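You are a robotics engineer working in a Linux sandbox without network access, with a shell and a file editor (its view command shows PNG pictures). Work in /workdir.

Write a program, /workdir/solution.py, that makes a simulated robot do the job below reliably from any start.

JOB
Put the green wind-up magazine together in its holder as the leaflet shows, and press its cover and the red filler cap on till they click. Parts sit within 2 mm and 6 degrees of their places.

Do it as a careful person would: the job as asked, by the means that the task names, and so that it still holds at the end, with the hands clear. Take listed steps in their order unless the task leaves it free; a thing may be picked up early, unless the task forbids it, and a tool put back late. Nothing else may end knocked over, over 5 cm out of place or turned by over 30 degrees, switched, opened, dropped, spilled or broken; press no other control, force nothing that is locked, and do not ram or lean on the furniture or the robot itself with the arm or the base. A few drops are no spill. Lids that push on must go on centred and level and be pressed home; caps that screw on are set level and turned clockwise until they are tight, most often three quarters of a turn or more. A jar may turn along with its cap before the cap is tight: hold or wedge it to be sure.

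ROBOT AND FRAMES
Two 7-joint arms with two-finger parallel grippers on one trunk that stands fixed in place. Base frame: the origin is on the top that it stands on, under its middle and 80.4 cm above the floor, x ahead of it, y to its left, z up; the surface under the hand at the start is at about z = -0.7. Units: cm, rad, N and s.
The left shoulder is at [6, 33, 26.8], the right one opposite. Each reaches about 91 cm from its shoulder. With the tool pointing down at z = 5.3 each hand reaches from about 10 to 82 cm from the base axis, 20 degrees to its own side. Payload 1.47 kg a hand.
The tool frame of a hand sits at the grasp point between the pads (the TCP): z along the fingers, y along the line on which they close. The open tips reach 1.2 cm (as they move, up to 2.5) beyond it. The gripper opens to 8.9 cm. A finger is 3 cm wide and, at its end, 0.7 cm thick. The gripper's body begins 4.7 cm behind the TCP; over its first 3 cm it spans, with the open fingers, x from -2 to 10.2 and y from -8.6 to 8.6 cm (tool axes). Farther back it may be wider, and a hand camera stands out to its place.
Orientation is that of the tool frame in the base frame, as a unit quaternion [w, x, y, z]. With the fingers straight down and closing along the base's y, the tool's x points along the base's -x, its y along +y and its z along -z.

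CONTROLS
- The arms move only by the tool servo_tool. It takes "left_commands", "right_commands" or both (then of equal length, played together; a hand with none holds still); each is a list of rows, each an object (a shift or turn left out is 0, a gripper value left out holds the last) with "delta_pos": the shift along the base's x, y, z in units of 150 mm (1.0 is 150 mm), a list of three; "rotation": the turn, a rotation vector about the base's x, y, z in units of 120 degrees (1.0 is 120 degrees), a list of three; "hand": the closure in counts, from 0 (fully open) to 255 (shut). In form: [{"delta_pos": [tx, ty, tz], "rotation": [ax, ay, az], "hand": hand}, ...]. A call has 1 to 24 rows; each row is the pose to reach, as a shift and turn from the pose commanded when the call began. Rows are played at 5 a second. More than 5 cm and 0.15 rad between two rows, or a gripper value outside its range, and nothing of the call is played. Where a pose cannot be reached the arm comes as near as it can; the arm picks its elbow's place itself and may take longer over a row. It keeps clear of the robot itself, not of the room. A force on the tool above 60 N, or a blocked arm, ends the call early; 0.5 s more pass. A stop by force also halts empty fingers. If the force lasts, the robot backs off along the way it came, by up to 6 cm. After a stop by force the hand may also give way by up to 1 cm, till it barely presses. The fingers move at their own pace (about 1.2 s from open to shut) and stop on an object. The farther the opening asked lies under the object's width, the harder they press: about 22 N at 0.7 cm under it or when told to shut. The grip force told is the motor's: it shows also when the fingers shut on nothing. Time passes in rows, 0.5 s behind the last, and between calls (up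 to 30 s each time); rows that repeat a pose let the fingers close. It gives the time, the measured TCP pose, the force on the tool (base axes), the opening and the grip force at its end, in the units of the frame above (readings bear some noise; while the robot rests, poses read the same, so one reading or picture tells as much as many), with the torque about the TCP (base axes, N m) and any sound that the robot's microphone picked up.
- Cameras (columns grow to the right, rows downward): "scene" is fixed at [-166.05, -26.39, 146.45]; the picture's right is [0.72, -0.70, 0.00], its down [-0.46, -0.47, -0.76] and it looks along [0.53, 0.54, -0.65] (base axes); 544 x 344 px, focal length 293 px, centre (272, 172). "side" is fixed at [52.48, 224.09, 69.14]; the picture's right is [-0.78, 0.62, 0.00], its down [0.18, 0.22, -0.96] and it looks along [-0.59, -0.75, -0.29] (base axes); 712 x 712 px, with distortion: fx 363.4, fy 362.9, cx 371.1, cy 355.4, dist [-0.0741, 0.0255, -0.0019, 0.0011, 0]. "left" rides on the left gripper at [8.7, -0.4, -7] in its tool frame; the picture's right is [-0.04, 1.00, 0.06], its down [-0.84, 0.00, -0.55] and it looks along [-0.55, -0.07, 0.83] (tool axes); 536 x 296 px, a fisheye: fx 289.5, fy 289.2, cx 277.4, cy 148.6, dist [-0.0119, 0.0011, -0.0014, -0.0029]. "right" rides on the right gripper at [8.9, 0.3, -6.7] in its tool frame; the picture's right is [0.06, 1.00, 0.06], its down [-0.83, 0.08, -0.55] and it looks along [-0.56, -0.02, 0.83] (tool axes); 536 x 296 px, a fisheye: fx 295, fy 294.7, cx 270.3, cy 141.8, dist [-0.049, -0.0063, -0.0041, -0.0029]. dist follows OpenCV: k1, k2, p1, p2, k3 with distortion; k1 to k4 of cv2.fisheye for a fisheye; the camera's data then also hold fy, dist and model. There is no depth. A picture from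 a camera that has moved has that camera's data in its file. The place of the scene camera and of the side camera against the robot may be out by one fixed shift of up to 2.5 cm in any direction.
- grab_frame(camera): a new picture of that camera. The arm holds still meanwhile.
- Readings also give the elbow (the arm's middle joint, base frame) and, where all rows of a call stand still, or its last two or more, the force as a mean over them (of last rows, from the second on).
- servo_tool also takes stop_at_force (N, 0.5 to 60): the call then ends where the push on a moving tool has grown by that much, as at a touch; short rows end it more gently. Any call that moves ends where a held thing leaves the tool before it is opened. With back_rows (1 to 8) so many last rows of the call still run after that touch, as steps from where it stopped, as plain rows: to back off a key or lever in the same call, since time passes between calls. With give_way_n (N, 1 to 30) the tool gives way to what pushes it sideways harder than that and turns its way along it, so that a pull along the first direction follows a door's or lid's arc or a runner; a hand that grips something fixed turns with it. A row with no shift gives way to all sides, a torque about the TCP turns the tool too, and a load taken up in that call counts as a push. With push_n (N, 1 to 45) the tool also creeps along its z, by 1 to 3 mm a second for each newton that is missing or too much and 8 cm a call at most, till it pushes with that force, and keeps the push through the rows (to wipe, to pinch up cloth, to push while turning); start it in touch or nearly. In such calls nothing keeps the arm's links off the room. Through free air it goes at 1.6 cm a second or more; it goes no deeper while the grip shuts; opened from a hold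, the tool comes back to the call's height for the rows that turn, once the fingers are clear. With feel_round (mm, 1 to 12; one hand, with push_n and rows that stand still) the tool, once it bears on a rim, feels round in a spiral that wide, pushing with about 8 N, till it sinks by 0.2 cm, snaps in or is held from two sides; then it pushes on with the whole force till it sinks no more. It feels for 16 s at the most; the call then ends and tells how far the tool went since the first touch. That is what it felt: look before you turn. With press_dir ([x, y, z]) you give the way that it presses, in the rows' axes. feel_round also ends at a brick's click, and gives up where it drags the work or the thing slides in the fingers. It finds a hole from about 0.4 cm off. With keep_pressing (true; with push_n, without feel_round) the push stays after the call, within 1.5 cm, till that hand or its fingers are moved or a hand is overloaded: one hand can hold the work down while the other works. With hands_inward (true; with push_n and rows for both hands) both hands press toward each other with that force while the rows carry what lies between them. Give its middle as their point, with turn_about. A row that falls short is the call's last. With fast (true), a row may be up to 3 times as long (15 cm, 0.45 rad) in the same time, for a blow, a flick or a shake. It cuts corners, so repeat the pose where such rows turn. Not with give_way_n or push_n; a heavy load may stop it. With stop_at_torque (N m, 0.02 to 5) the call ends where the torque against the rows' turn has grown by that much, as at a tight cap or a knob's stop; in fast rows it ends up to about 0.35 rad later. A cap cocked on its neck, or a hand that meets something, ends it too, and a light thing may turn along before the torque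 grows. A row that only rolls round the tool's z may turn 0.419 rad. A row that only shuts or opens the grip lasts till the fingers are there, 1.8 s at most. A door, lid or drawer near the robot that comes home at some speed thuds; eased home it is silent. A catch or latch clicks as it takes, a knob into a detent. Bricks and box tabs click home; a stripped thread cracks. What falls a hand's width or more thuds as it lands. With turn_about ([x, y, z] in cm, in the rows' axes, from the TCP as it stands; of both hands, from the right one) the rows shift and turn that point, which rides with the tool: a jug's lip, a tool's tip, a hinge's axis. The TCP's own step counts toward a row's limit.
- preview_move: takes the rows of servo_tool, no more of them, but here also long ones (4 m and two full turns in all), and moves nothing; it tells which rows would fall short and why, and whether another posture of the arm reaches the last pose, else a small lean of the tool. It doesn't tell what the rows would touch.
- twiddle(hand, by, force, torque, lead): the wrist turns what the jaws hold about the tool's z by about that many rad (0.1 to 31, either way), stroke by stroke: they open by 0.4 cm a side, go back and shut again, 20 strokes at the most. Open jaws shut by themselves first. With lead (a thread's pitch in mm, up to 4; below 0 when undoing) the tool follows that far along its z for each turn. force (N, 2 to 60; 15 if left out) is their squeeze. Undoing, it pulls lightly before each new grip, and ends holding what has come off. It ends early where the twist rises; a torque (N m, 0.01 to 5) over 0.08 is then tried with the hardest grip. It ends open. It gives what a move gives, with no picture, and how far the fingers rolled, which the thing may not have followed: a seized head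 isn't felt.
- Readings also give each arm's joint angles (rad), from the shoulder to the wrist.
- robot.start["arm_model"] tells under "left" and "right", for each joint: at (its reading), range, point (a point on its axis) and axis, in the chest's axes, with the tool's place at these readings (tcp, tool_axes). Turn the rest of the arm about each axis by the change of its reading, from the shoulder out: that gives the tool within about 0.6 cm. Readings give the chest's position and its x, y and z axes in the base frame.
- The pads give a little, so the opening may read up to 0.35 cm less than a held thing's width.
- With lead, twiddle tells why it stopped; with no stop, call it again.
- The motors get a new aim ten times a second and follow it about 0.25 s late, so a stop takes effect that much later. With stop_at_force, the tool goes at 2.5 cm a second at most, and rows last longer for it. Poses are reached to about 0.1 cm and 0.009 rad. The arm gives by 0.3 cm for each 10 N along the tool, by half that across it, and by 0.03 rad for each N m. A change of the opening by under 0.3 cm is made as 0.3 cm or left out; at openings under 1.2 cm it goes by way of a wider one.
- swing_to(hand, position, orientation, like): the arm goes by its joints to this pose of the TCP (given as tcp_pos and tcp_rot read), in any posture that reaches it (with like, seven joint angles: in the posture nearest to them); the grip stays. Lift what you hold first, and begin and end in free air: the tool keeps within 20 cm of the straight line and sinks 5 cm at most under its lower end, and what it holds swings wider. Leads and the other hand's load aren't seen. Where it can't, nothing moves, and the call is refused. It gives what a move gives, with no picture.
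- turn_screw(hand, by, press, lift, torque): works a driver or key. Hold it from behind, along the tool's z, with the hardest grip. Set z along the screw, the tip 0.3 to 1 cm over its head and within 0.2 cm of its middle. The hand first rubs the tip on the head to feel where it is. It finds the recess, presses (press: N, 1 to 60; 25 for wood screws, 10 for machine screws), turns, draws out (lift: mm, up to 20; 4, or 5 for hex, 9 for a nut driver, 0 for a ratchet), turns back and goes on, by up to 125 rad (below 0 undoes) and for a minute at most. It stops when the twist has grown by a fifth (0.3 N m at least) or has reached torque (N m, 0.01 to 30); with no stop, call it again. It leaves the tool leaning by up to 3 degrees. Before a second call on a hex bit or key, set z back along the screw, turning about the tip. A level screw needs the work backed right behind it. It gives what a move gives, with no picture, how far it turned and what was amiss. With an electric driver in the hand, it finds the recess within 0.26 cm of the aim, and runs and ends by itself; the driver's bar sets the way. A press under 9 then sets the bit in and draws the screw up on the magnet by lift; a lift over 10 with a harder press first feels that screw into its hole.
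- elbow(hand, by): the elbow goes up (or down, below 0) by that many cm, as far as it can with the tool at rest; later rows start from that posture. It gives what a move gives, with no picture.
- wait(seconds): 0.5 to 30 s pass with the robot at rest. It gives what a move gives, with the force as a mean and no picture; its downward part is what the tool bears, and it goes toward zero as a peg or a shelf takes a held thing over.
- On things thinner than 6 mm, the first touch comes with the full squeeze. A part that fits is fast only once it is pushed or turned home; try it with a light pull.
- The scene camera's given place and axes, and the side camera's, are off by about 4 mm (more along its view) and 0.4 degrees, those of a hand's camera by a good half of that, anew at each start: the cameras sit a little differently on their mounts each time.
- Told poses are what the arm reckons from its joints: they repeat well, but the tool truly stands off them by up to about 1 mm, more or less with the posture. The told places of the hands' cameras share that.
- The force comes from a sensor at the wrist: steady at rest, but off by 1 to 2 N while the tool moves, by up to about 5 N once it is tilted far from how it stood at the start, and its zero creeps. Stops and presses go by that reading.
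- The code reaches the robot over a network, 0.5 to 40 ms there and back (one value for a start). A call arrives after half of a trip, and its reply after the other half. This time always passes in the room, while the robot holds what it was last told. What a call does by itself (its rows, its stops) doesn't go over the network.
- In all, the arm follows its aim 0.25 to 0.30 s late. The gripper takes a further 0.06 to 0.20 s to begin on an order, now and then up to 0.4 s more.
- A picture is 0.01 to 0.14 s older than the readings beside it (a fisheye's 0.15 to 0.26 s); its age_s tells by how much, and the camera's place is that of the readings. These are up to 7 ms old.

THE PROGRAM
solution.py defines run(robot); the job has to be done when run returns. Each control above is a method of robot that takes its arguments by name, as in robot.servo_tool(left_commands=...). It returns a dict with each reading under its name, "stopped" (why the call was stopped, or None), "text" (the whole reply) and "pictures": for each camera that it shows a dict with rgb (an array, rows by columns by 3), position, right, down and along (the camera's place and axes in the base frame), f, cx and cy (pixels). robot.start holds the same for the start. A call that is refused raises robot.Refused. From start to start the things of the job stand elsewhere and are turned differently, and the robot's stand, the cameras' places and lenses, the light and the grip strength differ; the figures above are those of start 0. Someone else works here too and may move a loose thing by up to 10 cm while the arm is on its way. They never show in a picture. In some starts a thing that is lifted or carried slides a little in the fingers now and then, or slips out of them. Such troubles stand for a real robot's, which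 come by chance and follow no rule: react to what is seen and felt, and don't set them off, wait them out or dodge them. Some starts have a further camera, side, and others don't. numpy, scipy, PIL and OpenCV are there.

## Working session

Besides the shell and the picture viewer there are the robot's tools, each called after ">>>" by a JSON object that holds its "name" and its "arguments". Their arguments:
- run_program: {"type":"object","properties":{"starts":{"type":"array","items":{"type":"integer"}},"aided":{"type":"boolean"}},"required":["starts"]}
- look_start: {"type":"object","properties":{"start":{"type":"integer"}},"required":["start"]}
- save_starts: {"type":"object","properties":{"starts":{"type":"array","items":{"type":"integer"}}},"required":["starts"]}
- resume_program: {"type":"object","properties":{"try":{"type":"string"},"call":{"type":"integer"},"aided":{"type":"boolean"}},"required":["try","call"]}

Start 0 reads:
t: 0.0
left_tcp_pos: [49.39, 42.04, 28.96]
left_tcp_rot: [0.0, 0.001, 1.0, 0.001]
left_contact_force: [0.0, 0.0, 0.0]
left_wrist_torque: [0.0, 0.0, 0.0]
left_opening: 8.88
left_grip_force: 0.1
left_joint angles: [-1.461, -0.311, 1.115, 1.986, 0.286, 1.307, 2.698]
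left_elbow: [9.89, 25.81, 55.4]
right_tcp_pos: [46.28, -0.54, 28.28]
right_tcp_rot: [0.001, 0.0, 1.0, 0.0]
right_contact_force: [0.1, 0.0, 0.1]
right_wrist_torque: [0.0, 0.01, 0.0]
right_opening: 8.88
right_grip_force: 0.0
right_joint angles: [0.417, 0.136, 0.281, 1.724, -0.04, 1.285, -2.435]
right_elbow: [13.61, -27.99, 55.09]
chest position: [0.02, -0.01, 26.79]
chest axes: [[1.0, 0.0, 0.0], [0.0, 1.0, 0.0], [0.0, 0.0, 1.0]]
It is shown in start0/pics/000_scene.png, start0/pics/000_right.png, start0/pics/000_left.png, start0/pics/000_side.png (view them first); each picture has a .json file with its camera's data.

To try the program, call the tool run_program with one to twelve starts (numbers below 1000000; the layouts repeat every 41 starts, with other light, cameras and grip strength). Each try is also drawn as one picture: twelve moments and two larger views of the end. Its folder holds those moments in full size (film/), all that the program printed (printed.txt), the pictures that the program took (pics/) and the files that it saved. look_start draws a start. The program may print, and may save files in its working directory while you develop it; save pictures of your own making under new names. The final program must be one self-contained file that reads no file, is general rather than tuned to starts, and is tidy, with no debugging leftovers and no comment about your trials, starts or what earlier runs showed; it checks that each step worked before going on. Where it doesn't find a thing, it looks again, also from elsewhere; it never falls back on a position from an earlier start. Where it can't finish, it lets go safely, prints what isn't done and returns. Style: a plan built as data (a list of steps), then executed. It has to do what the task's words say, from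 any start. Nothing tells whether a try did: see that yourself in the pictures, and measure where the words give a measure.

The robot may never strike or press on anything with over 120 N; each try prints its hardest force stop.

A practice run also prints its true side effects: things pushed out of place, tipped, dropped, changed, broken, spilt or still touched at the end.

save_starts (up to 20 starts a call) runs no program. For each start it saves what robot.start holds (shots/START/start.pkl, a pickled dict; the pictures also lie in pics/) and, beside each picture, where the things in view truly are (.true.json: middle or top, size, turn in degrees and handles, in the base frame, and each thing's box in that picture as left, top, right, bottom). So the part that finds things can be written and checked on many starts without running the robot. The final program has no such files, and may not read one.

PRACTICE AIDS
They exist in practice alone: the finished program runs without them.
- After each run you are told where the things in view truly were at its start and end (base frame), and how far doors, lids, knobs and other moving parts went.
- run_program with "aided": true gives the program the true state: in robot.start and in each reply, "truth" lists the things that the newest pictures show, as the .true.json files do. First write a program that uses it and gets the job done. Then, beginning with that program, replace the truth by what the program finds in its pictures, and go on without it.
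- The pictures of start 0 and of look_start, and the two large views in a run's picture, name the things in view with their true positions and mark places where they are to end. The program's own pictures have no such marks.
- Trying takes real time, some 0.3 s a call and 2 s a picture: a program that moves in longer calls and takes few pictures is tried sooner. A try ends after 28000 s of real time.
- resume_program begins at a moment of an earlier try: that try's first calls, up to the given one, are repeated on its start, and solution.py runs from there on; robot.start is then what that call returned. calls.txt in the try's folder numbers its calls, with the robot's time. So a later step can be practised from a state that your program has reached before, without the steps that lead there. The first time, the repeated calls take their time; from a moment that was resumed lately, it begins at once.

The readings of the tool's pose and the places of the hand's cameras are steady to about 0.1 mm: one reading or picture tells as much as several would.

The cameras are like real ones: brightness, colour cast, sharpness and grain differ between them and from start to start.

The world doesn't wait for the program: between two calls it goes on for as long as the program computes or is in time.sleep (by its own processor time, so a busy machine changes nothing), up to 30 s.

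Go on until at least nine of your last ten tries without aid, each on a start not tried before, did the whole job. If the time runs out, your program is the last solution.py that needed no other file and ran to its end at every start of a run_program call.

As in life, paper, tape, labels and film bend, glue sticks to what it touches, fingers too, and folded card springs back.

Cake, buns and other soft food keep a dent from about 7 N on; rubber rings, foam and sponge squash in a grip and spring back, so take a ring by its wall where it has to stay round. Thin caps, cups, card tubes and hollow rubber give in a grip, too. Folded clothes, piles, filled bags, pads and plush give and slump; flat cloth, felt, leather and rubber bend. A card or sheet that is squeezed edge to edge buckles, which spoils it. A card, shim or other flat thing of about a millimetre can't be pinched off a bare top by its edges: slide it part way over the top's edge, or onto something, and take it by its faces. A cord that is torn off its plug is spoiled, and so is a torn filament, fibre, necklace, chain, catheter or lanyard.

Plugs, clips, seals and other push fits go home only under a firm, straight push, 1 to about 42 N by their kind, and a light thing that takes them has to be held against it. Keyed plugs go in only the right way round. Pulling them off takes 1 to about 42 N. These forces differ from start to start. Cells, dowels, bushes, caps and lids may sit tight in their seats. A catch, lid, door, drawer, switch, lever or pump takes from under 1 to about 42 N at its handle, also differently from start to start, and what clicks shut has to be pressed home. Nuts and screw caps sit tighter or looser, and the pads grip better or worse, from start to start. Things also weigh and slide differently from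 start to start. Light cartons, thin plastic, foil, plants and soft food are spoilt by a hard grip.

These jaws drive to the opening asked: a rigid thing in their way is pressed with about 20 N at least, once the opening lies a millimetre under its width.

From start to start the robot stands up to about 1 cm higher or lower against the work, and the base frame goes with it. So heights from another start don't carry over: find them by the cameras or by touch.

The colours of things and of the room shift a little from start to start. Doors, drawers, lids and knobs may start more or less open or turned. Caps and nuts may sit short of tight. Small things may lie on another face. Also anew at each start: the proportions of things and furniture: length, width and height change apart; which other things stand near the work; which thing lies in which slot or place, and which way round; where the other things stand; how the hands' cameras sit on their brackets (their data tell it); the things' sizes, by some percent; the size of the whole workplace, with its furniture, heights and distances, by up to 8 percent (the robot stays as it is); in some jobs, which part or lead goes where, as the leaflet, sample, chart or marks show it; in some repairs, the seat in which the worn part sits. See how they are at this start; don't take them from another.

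```bash
cd /workdir && ls -laR . | head -60 && cat start0/pics/*.json && nproc && free -g && python3 -c "import cv2, scipy, numpy; print(cv2.__version__, scipy.__version__, numpy.__version__)"
```

```text
.:
total 16
drwxr-xr-x  4 agent agent 4096 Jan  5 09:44 .
drwxr-xr-x 22 root  root  4096 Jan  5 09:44 ..
drwxr-xr-x  2 agent agent 4096 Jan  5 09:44 pics
drwxr-xr-x  3 agent agent 4096 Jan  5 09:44 start0

./pics:
total 8
drwxr-xr-x 2 agent agent 4096 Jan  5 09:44 .
drwxr-xr-x 4 agent agent 4096 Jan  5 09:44 ..

./start0:
total 12
drwxr-xr-x 3 agent agent 4096 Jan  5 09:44 .
drwxr-xr-x 4 agent agent 4096 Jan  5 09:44 ..
drwxr-xr-x 2 agent agent 4096 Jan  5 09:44 pics

./start0/pics:
total 1472
drwxr-xr-x 2 agent agent   4096 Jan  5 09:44 .
drwxr-xr-x 3 agent agent   4096 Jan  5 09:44 ..
-rw-r--r-- 1 agent agent    275 Jan  1  1970 000_left.json
-rw-r--r-- 1 agent agent 221421 Jan  1  1970 000_left.png
-rw-r--r-- 1 agent agent    272 Jan  1  1970 000_right.json
-rw-r--r-- 1 agent agent 202249 Jan  1  1970 000_right.png
-rw-r--r-- 1 agent agent    199 Jan  1  1970 000_scene.json
-rw-r--r-- 1 agent agent 324259 Jan  1  1970 000_scene.png
-rw-r--r-- 1 agent agent    273 Jan  1  1970 000_side.json
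-rw-r--r-- 1 agent agent 724277 Jan  1  1970 000_side.png
{"position": [40.69, 41.57, 36.07], "right": [0.0401, 0.9977, -0.0541], "down": [0.8357, -0.0037, 0.5492], "along": [0.5478, -0.0672, -0.8339], "f": 289.5, "cx": 277.4, "cy": 148.6, "fy": 289.2, "dist": [-0.0119, 0.0011, -0.0014, -0.0029], "model": "fisheye", "age_s": 0.219}{"position": [37.2, -0.34, 35.02], "right": [-0.0551, 0.9965, -0.0619], "down": [0.8285, 0.0802, 0.5543], "along": [0.5574, -0.0208, -0.83], "f": 295.0, "cx": 270.3, "cy": 141.8, "fy": 294.7, "dist": [-0.049, -0.0063, -0.0041, -0.0029], "model": "fisheye", "age_s": 0.224}{"position": [-166.05, -26.39, 146.45], "right": [0.7156, -0.6985, 0.0], "down": [-0.4551, -0.4662, -0.7586], "along": [0.5299, 0.5429, -0.6515], "f": 292.8, "cx": 272.0, "cy": 172.0, "age_s": 0.042}{"position": [52.48, 224.09, 69.14], "right": [-0.7846, 0.62, 0.0], "down": [0.1774, 0.2245, -0.9582], "along": [-0.5941, -0.7518, -0.2861], "f": 363.4, "cx": 371.1, "cy": 355.4, "fy": 362.9, "dist": [-0.0741, 0.0255, -0.0019, 0.0011, 0], "model": "radial", "age_s": 0.029}2
               total        used        free      shared  buff/cache   available
Mem:               3           0           3           0           0           3
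Swap:              0           0           0
4.12.0 1.16.1 2.3.5
```

View /workdir/start0/pics/000_scene.png

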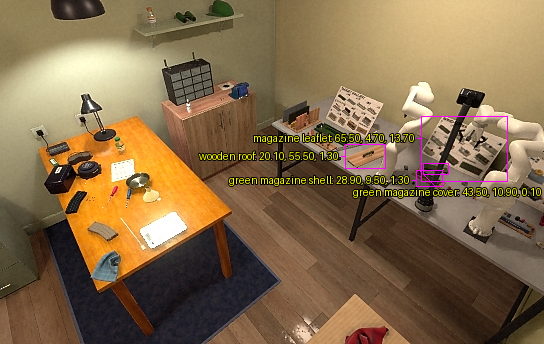

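View /workdir/start0/pics/000_right.png

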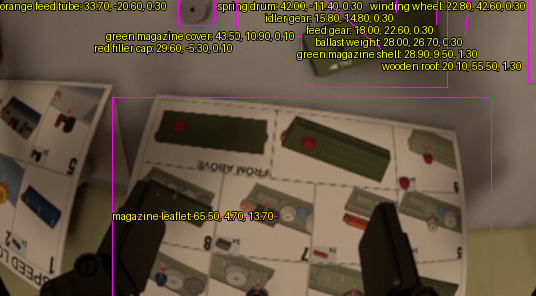

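View /workdir/start0/pics/000_left.png

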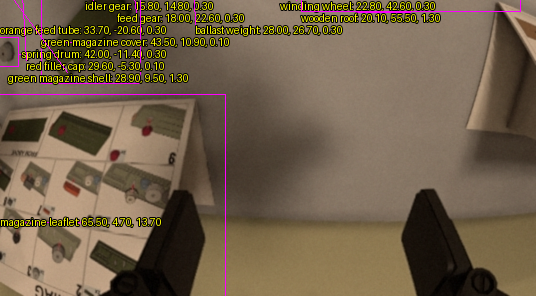

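View /workdir/start0/pics/000_side.png

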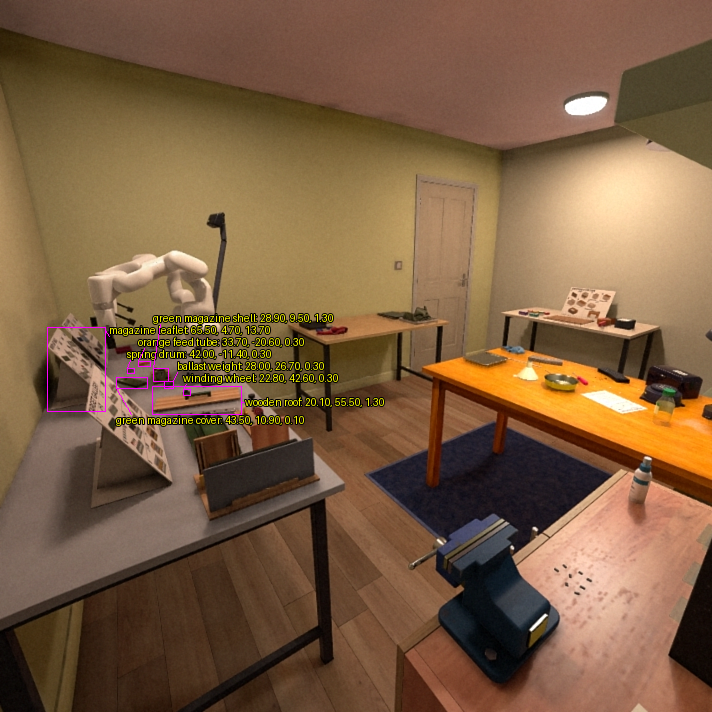

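>>> {"name": "save_starts", "arguments": {"starts": [0,1,2,3,4,5,6,7,8,9,10,11,12,13,14,15,16,17,18,19]}}

```text
shots/0: start.pkl, pics/000_scene.true.json, pics/000_right.true.json, pics/000_left.true.json, pics/000_side.true.json
shots/1: start.pkl, pics/000_scene.true.json, pics/000_right.true.json, pics/000_left.true.json, pics/000_side.true.json
shots/2: start.pkl, pics/000_scene.true.json, pics/000_right.true.json, pics/000_left.true.json, pics/000_side.true.json
shots/3: start.pkl, pics/000_scene.true.json, pics/000_right.true.json, pics/000_left.true.json, pics/000_side.true.json
shots/4: start.pkl, pics/000_scene.true.json, pics/000_right.true.json, pics/000_left.true.json, pics/000_side.true.json
shots/5: start.pkl, pics/000_scene.true.json, pics/000_right.true.json, pics/000_left.true.json, pics/000_side.true.json
shots/6: start.pkl, pics/000_scene.true.json, pics/000_right.true.json, pics/000_left.true.json, pics/000_side.true.json
shots/7: start.pkl, pics/000_scene.true.json, pics/000_right.true.json, pics/000_left.true.json, pics/000_side.true.json
shots/8: start.pkl, pics/000_scene.true.json, pics/000_right.true.json, pics/000_left.true.json, pics/000_side.true.json
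shots/9: start.pkl, pics/000_scene.true.json, pics/000_right.true.json, pics/000_left.true.json, pics/000_side.true.json
shots/10: start.pkl, pics/000_scene.true.json, pics/000_right.true.json, pics/000_left.true.json, pics/000_side.true.json
shots/11: start.pkl, pics/000_scene.true.json, pics/000_right.true.json, pics/000_left.true.json, pics/000_side.true.json
shots/12: start.pkl, pics/000_scene.true.json, pics/000_right.true.json, pics/000_left.true.json
shots/13: start.pkl, pics/000_scene.true.json, pics/000_right.true.json, pics/000_left.true.json, pics/000_side.true.json
shots/14: start.pkl, pics/000_scene.true.json, pics/000_right.true.json, pics/000_left.true.json, pics/000_side.true.json
shots/15: start.pkl, pics/000_scene.true.json, pics/000_right.true.json, pics/000_left.true.json, pics/000_side.true.json
shots/16: start.pkl, pics/000_scene.true.json, pics/000_right.true.json, pics/000_left.true.json, pics/000_side.true.json
shots/17: start.pkl, pics/000_scene.true.json, pics/000_right.true.json, pics/000_left.true.json, pics/000_side.true.json
shots/18: start.pkl, pics/000_scene.true.json, pics/000_right.true.json, pics/000_left.true.json, pics/000_side.true.json
shots/19: start.pkl, pics/000_scene.true.json, pics/000_right.true.json, pics/000_left.true.json, pics/000_side.true.json
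```

>>> {"name": "look_start", "arguments": {"start": 1}}

```text
t: 0.0
left_tcp_pos: [39.42, 43.95, 32.19]
left_tcp_rot: [0.001, 0.0, 1.0, 0.0]
left_contact_force: [-0.1, -0.1, 0.0]
left_wrist_torque: [0.02, -0.02, 0.0]
left_opening: 8.88
left_grip_force: 0.0
left_joint angles: [-0.878, -0.49, 0.438, 2.187, 0.204, 1.408, 2.623]
left_elbow: [1.62, 24.2, 54.92]
right_tcp_pos: [46.24, 1.02, 34.31]
right_tcp_rot: [0.0, 0.0, 1.0, 0.0]
right_contact_force: [0.0, 0.0, 0.0]
right_wrist_torque: [-0.01, 0.01, 0.0]
right_opening: 8.88
right_grip_force: 0.1
right_joint angles: [0.539, 0.176, 0.185, 1.499, -0.033, 1.47, -2.417]
right_elbow: [14.28, -26.9, 54.69]
chest position: [-0.01, -0.0, 26.79]
chest axes: [[1.0, -0.0001, 0.0], [0.0001, 1.0, 0.0], [0.0, 0.0, 1.0]]
pictures: runs/002_start1/pics/000_scene.png, runs/002_start1/pics/000_right.png, runs/002_start1/pics/000_left.png, runs/002_start1/pics/000_side.png
```

```bash
cd /workdir && for f in shots/0/pics/*.true.json; do echo $f; python3 -m json.tool --compact $f; done; python3 -c "
import pickle
d=pickle.load(open('shots/0/start.pkl','rb'))
for k,v in d.items():
    if k!='pictures': print(k, ':', v)
print({k:{a:(b if a!='rgb' else b.shape) for a,b in v.items()} for k,v in d['pictures'].items()})
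"
```

```text
shots/0/pics/000_left.true.json
{"time_s":0.0,"things":[{"name":"winding wheel","centre":[22.8,42.6,0.3],"size":[3.4,3.4,1.8],"yaw":41.0,"tilt":0,"foot_top_z":[-0.7,1.2],"box":[280,-158,312,-134]},{"name":"spring drum","centre":[42.0,-11.4,0.3],"size":[3.8,3.8,1.8],"yaw":115.0,"tilt":0,"foot_top_z":[-0.7,1.2],"box":[-4,37,18,66]},{"name":"idler gear","centre":[15.8,14.8,0.3],"size":[2.0,2.0,1.8],"yaw":-50.0,"tilt":0,"foot_top_z":[-0.7,1.2],"box":[85,-136,102,-125]},{"name":"feed gear","centre":[18.0,22.6,0.3],"size":[2.7,2.7,1.8],"yaw":-149.0,"tilt":0,"foot_top_z":[-0.7,1.2],"box":[117,-155,156,-129]},{"name":"orange feed tube","centre":[33.7,-20.6,0.3],"size":[6.0,1.2,1.8],"yaw":-168.0,"tilt":0,"foot_top_z":[-0.7,1.2],"box":[-31,1,-4,46]},{"name":"ballast weight","centre":[28.0,26.7,0.3],"size":[3.9,2.2,1.8],"yaw":-146.0,"tilt":0,"foot_top_z":[-0.7,1.2],"box":[139,-119,191,-75]},{"name":"green magazine cover","centre":[43.5,10.9,0.1],"size":[17.3,5.9,1.6],"yaw":-63.0,"tilt":0,"foot_top_z":[-0.7,0.9],"box":[41,-26,140,83]},{"name":"red filler cap","centre":[29.6,-5.3,0.1],"size":[2.3,2.3,1.6],"yaw":-64.0,"tilt":0,"foot_top_z":[-0.7,0.9],"box":[2,-30,22,-6]},{"name":"magazine leaflet","centre":[65.5,4.7,13.7],"size":[45.6,20.9,28.8],"yaw":-92.0,"tilt":0,"foot_top_z":[-0.7,28.1],"box":[-42,94,225,351]},{"name":"green magazine shell","centre":[28.9,9.5,1.3],"size":[17.3,5.9,2.0],"yaw":-94.0,"tilt":0,"foot_top_z":[0.3,2.2],"box":[8,-96,127,-8]},{"name":"wooden roof","centre":[20.1,55.5,1.3],"size":[36.7,13.6,4.0],"yaw":-14.0,"tilt":0,"foot_top_z":[-0.7,3.3],"box":[301,-171,520,11]}]}
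shots/0/pics/000_right.true.json
{"time_s":0.0,"things":[{"name":"winding wheel","centre":[22.8,42.6,0.3],"size":[3.4,3.4,1.8],"yaw":41.0,"tilt":0,"foot_top_z":[-0.7,1.2],"box":[532,-32,543,-12]},{"name":"spring drum","centre":[42.0,-11.4,0.3],"size":[3.8,3.8,1.8],"yaw":115.0,"tilt":0,"foot_top_z":[-0.7,1.2],"box":[178,-9,214,25]},{"name":"idler gear","centre":[15.8,14.8,0.3],"size":[2.0,2.0,1.8],"yaw":-50.0,"tilt":0,"foot_top_z":[-0.7,1.2],"box":[400,-140,430,-122]},{"name":"feed gear","centre":[18.0,22.6,0.3],"size":[2.7,2.7,1.8],"yaw":-149.0,"tilt":0,"foot_top_z":[-0.7,1.2],"box":[440,-120,486,-81]},{"name":"orange feed tube","centre":[33.7,-20.6,0.3],"size":[6.0,1.2,1.8],"yaw":-168.0,"tilt":0,"foot_top_z":[-0.7,1.2],"box":[107,-72,152,-18]},{"name":"ballast weight","centre":[28.0,26.7,0.3],"size":[3.9,2.2,1.8],"yaw":-146.0,"tilt":0,"foot_top_z":[-0.7,1.2],"box":[469,-62,507,-14]},{"name":"green magazine cover","centre":[43.5,10.9,0.1],"size":[17.3,5.9,1.6],"yaw":-63.0,"tilt":0,"foot_top_z":[-0.7,0.9],"box":[301,-20,447,87]},{"name":"red filler cap","centre":[29.6,-5.3,0.1],"size":[2.3,2.3,1.6],"yaw":-64.0,"tilt":0,"foot_top_z":[-0.7,0.9],"box":[239,-95,260,-77]},{"name":"magazine leaflet","centre":[65.5,4.7,13.7],"size":[45.6,20.9,28.8],"yaw":-92.0,"tilt":0,"foot_top_z":[-0.7,28.1],"box":[112,97,491,338]},{"name":"green magazine shell","centre":[28.9,9.5,1.3],"size":[17.3,5.9,2.0],"yaw":-94.0,"tilt":0,"foot_top_z":[0.3,2.2],"box":[297,-115,464,-24]},{"name":"wooden roof","centre":[20.1,55.5,1.3],"size":[36.7,13.6,4.0],"yaw":-14.0,"tilt":0,"foot_top_z":[-0.7,3.3],"box":[528,-7,570,83]}]}
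shots/0/pics/000_scene.true.json
{"time_s":0.0,"things":[{"name":"winding wheel","centre":[22.8,42.6,0.3],"size":[3.4,3.4,1.8],"yaw":41.0,"tilt":0,"foot_top_z":[-0.7,1.2]},{"name":"spring drum","centre":[42.0,-11.4,0.3],"size":[3.8,3.8,1.8],"yaw":115.0,"tilt":0,"foot_top_z":[-0.7,1.2]},{"name":"idler gear","centre":[15.8,14.8,0.3],"size":[2.0,2.0,1.8],"yaw":-50.0,"tilt":0,"foot_top_z":[-0.7,1.2]},{"name":"feed gear","centre":[18.0,22.6,0.3],"size":[2.7,2.7,1.8],"yaw":-149.0,"tilt":0,"foot_top_z":[-0.7,1.2]},{"name":"orange feed tube","centre":[33.7,-20.6,0.3],"size":[6.0,1.2,1.8],"yaw":-168.0,"tilt":0,"foot_top_z":[-0.7,1.2]},{"name":"ballast weight","centre":[28.0,26.7,0.3],"size":[3.9,2.2,1.8],"yaw":-146.0,"tilt":0,"foot_top_z":[-0.7,1.2]},{"name":"green magazine cover","centre":[43.5,10.9,0.1],"size":[17.3,5.9,1.6],"yaw":-63.0,"tilt":0,"foot_top_z":[-0.7,0.9],"box":[423,163,448,174]},{"name":"red filler cap","centre":[29.6,-5.3,0.1],"size":[2.3,2.3,1.6],"yaw":-64.0,"tilt":0,"foot_top_z":[-0.7,0.9]},{"name":"magazine leaflet","centre":[65.5,4.7,13.7],"size":[45.6,20.9,28.8],"yaw":-92.0,"tilt":0,"foot_top_z":[-0.7,28.1],"box":[421,116,507,181]},{"name":"green magazine shell","centre":[28.9,9.5,1.3],"size":[17.3,5.9,2.0],"yaw":-94.0,"tilt":0,"foot_top_z":[0.3,2.2],"box":[416,170,442,186]},{"name":"wooden roof","centre":[20.1,55.5,1.3],"size":[36.7,13.6,4.0],"yaw":-14.0,"tilt":0,"foot_top_z":[-0.7,3.3],"box":[345,144,385,168]}]}
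shots/0/pics/000_side.true.json
{"time_s":0.0,"things":[{"name":"winding wheel","centre":[22.8,42.6,0.3],"size":[3.4,3.4,1.8],"yaw":41.0,"tilt":0,"foot_top_z":[-0.7,1.2],"box":[183,389,190,395]},{"name":"spring drum","centre":[42.0,-11.4,0.3],"size":[3.8,3.8,1.8],"yaw":115.0,"tilt":0,"foot_top_z":[-0.7,1.2],"box":[127,368,134,373]},{"name":"idler gear","centre":[15.8,14.8,0.3],"size":[2.0,2.0,1.8],"yaw":-50.0,"tilt":0,"foot_top_z":[-0.7,1.2]},{"name":"feed gear","centre":[18.0,22.6,0.3],"size":[2.7,2.7,1.8],"yaw":-149.0,"tilt":0,"foot_top_z":[-0.7,1.2]},{"name":"orange feed tube","centre":[33.7,-20.6,0.3],"size":[6.0,1.2,1.8],"yaw":-168.0,"tilt":0,"foot_top_z":[-0.7,1.2],"box":[138,361,150,366]},{"name":"ballast weight","centre":[28.0,26.7,0.3],"size":[3.9,2.2,1.8],"yaw":-146.0,"tilt":0,"foot_top_z":[-0.7,1.2],"box":[164,381,173,388]},{"name":"green magazine cover","centre":[43.5,10.9,0.1],"size":[17.3,5.9,1.6],"yaw":-63.0,"tilt":0,"foot_top_z":[-0.7,0.9],"box":[116,377,147,388]},{"name":"red filler cap","centre":[29.6,-5.3,0.1],"size":[2.3,2.3,1.6],"yaw":-64.0,"tilt":0,"foot_top_z":[-0.7,0.9]},{"name":"magazine leaflet","centre":[65.5,4.7,13.7],"size":[45.6,20.9,28.8],"yaw":-92.0,"tilt":0,"foot_top_z":[-0.7,28.1],"box":[47,327,105,411]},{"name":"green magazine shell","centre":[28.9,9.5,1.3],"size":[17.3,5.9,2.0],"yaw":-94.0,"tilt":0,"foot_top_z":[0.3,2.2],"box":[153,368,168,381]},{"name":"wooden roof","centre":[20.1,55.5,1.3],"size":[36.7,13.6,4.0],"yaw":-14.0,"tilt":0,"foot_top_z":[-0.7,3.3],"box":[152,386,241,414]}]}
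stopped : None
text : t: 0.0
left_tcp_pos: [49.39, 42.04, 28.96]
left_tcp_rot: [0.0, 0.001, 1.0, 0.001]
left_contact_force: [0.0, 0.0, 0.0]
left_wrist_torque: [0.0, 0.0, 0.0]
left_opening: 8.88
left_grip_force: 0.1
left_joint angles: [-1.461, -0.311, 1.115, 1.986, 0.286, 1.307, 2.698]
left_elbow: [9.89, 25.81, 55.4]
right_tcp_pos: [46.28, -0.54, 28.28]
right_tcp_rot: [0.001, 0.0, 1.0, 0.0]
right_contact_force: [0.1, 0.0, 0.1]
right_wrist_torque: [0.0, 0.01, 0.0]
right_opening: 8.88
right_grip_force: 0.0
right_joint angles: [0.417, 0.136, 0.281, 1.724, -0.04, 1.285, -2.435]
right_elbow: [13.61, -27.99, 55.09]
chest position: [0.02, -0.01, 26.79]
chest axes: [[1.0, 0.0, 0.0], [0.0, 1.0, 0.0], [0.0, 0.0, 1.0]]
t : 0.0
left_tcp_pos : [49.39, 42.04, 28.96]
left_tcp_rot : [0.0, 0.001, 1.0, 0.001]
left_contact_force : [0.0, 0.0, 0.0]
left_wrist_torque : [0.0, 0.0, 0.0]
left_opening : 8.88
left_grip_force : 0.1
left_joint angles : [-1.461, -0.311, 1.115, 1.986, 0.286, 1.307, 2.698]
left_elbow : [9.89, 25.81, 55.4]
right_tcp_pos : [46.28, -0.54, 28.28]
right_tcp_rot : [0.001, 0.0, 1.0, 0.0]
right_contact_force : [0.1, 0.0, 0.1]
right_wrist_torque : [0.0, 0.01, 0.0]
right_opening : 8.88
right_grip_force : 0.0
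right_joint angles : [0.417, 0.136, 0.281, 1.724, -0.04, 1.285, -2.435]
right_elbow : [13.61, -27.99, 55.09]
chest position : [0.02, -0.01, 26.79]
chest axes : [[1.0, 0.0, 0.0], [0.0, 1.0, 0.0], [0.0, 0.0, 1.0]]
arm_model : {'left': {'at': [-1.46102, -0.30997, 1.11579, 1.98549, 0.28676, 1.30655, 2.69845], 'range': [[-3.05433, 3.05433], [-2.02458, 2.05949], [-3.05433, 3.05433], [-0.05236, 3.15905], [-3.05433, 3.05433], [-1.65806, 3.10669], [-3.05433, 3.05433]], 'point': [[6.0, 33.0, 0.0], [6.0, 33.0, 0.0], [5.02, 24.12, 27.91], [9.95, 25.79, 28.61], [42.53, 38.76, 26.85], [42.53, 38.76, 26.85], [49.4, 42.02, 17.15]], 'axis': [[0.0, 0.0, -1.0], [-0.994, 0.1096, 0.0], [0.0334, 0.3031, -0.9524], [-0.3431, 0.8985, 0.2739], [-0.8726, -0.4128, 0.261], [-0.4274, 0.9041, 0.001], [0.0003, -0.0009, 1.0]], 'slides': [False, False, False, False, False, False, False], 'tcp': [49.39, 42.04, 2.17], 'tool_axes': [[-1.0, 0.0016, 0.0003], [0.0016, 1.0, 0.0009], [-0.0003, 0.0009, -1.0]]}, 'right': {'at': [0.41783, 0.13666, 0.28047, 1.72439, -0.03997, 1.28491, -2.43473], 'range': [[-3.05433, 3.05433], [-2.02458, 2.05949], [-3.05433, 3.05433], [-0.05236, 3.15905], [-3.05433, 3.05433], [-1.65806, 3.10669], [-3.05433, 3.05433]], 'point': [[6.0, -33.0, 0.0], [6.0, -33.0, 0.0], [9.65, -31.38, 29.03], [13.63, -28.02, 28.34], [40.47, -5.49, 26.15], [40.47, -5.49, 26.15], [46.26, -0.55, 16.46]], 'axis': [[0.0, 0.0, 1.0], [-0.4058, 0.9139, 0.0], [0.1245, 0.0553, 0.9907], [-0.6407, 0.7669, 0.0377], [0.7297, 0.6234, -0.281], [-0.6497, 0.7602, -0.0007], [0.0013, 0.0001, -1.0]], 'slides': [False, False, False, False, False, False, False], 'tcp': [46.28, -0.55, 1.48], 'tool_axes': [[-1.0, -0.0004, -0.0013], [-0.0004, 1.0, 0.0001], [0.0013, 0.0001, -1.0]]}}
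{'scene': {'position': array([-166.05,  -26.39,  146.45]), 'right': array([ 0.7156, -0.6985,  0.    ]), 'down': array([-0.4551, -0.4662, -0.7586]), 'along': array([ 0.5299,  0.5429, -0.6515]), 'f': 292.8, 'cx': 272.0, 'cy': 172.0, 'age_s': 0.042, 'rgb': (344, 544, 3)}, 'right': {'position': array([37.2 , -0.34, 35.02]), 'right': array([-0.0551,  0.9965, -0.0619]), 'down': array([0.8285, 0.0802, 0.5543]), 'along': array([ 0.5574, -0.0208, -0.83  ]), 'f': 295.0, 'cx': 270.3, 'cy': 141.8, 'fy': 294.7, 'dist': array([-0.049 , -0.0063, -0.0041, -0.0029]), 'model': 'fisheye', 'age_s': 0.224, 'rgb': (296, 536, 3)}, 'left': {'position': array([40.69, 41.57, 36.07]), 'right': array([ 0.0401,  0.9977, -0.0541]), 'down': array([ 0.8357, -0.0037,  0.5492]), 'along': array([ 0.5478, -0.0672, -0.8339]), 'f': 289.5, 'cx': 277.4, 'cy': 148.6, 'fy': 289.2, 'dist': array([-0.0119,  0.0011, -0.0014, -0.0029]), 'model': 'fisheye', 'age_s': 0.219, 'rgb': (296, 536, 3)}, 'side': {'position': array([ 52.48, 224.09,  69.14]), 'right': array([-0.7846,  0.62  ,  0.    ]), 'down': array([ 0.1774,  0.2245, -0.9582]), 'along': array([-0.5941, -0.7518, -0.2861]), 'f': 363.4, 'cx': 371.1, 'cy': 355.4, 'fy': 362.9, 'dist': array([-0.0741,  0.0255, -0.0019,  0.0011,  0.    ]), 'model': 'radial', 'age_s': 0.029, 'rgb': (712, 712, 3)}}
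```

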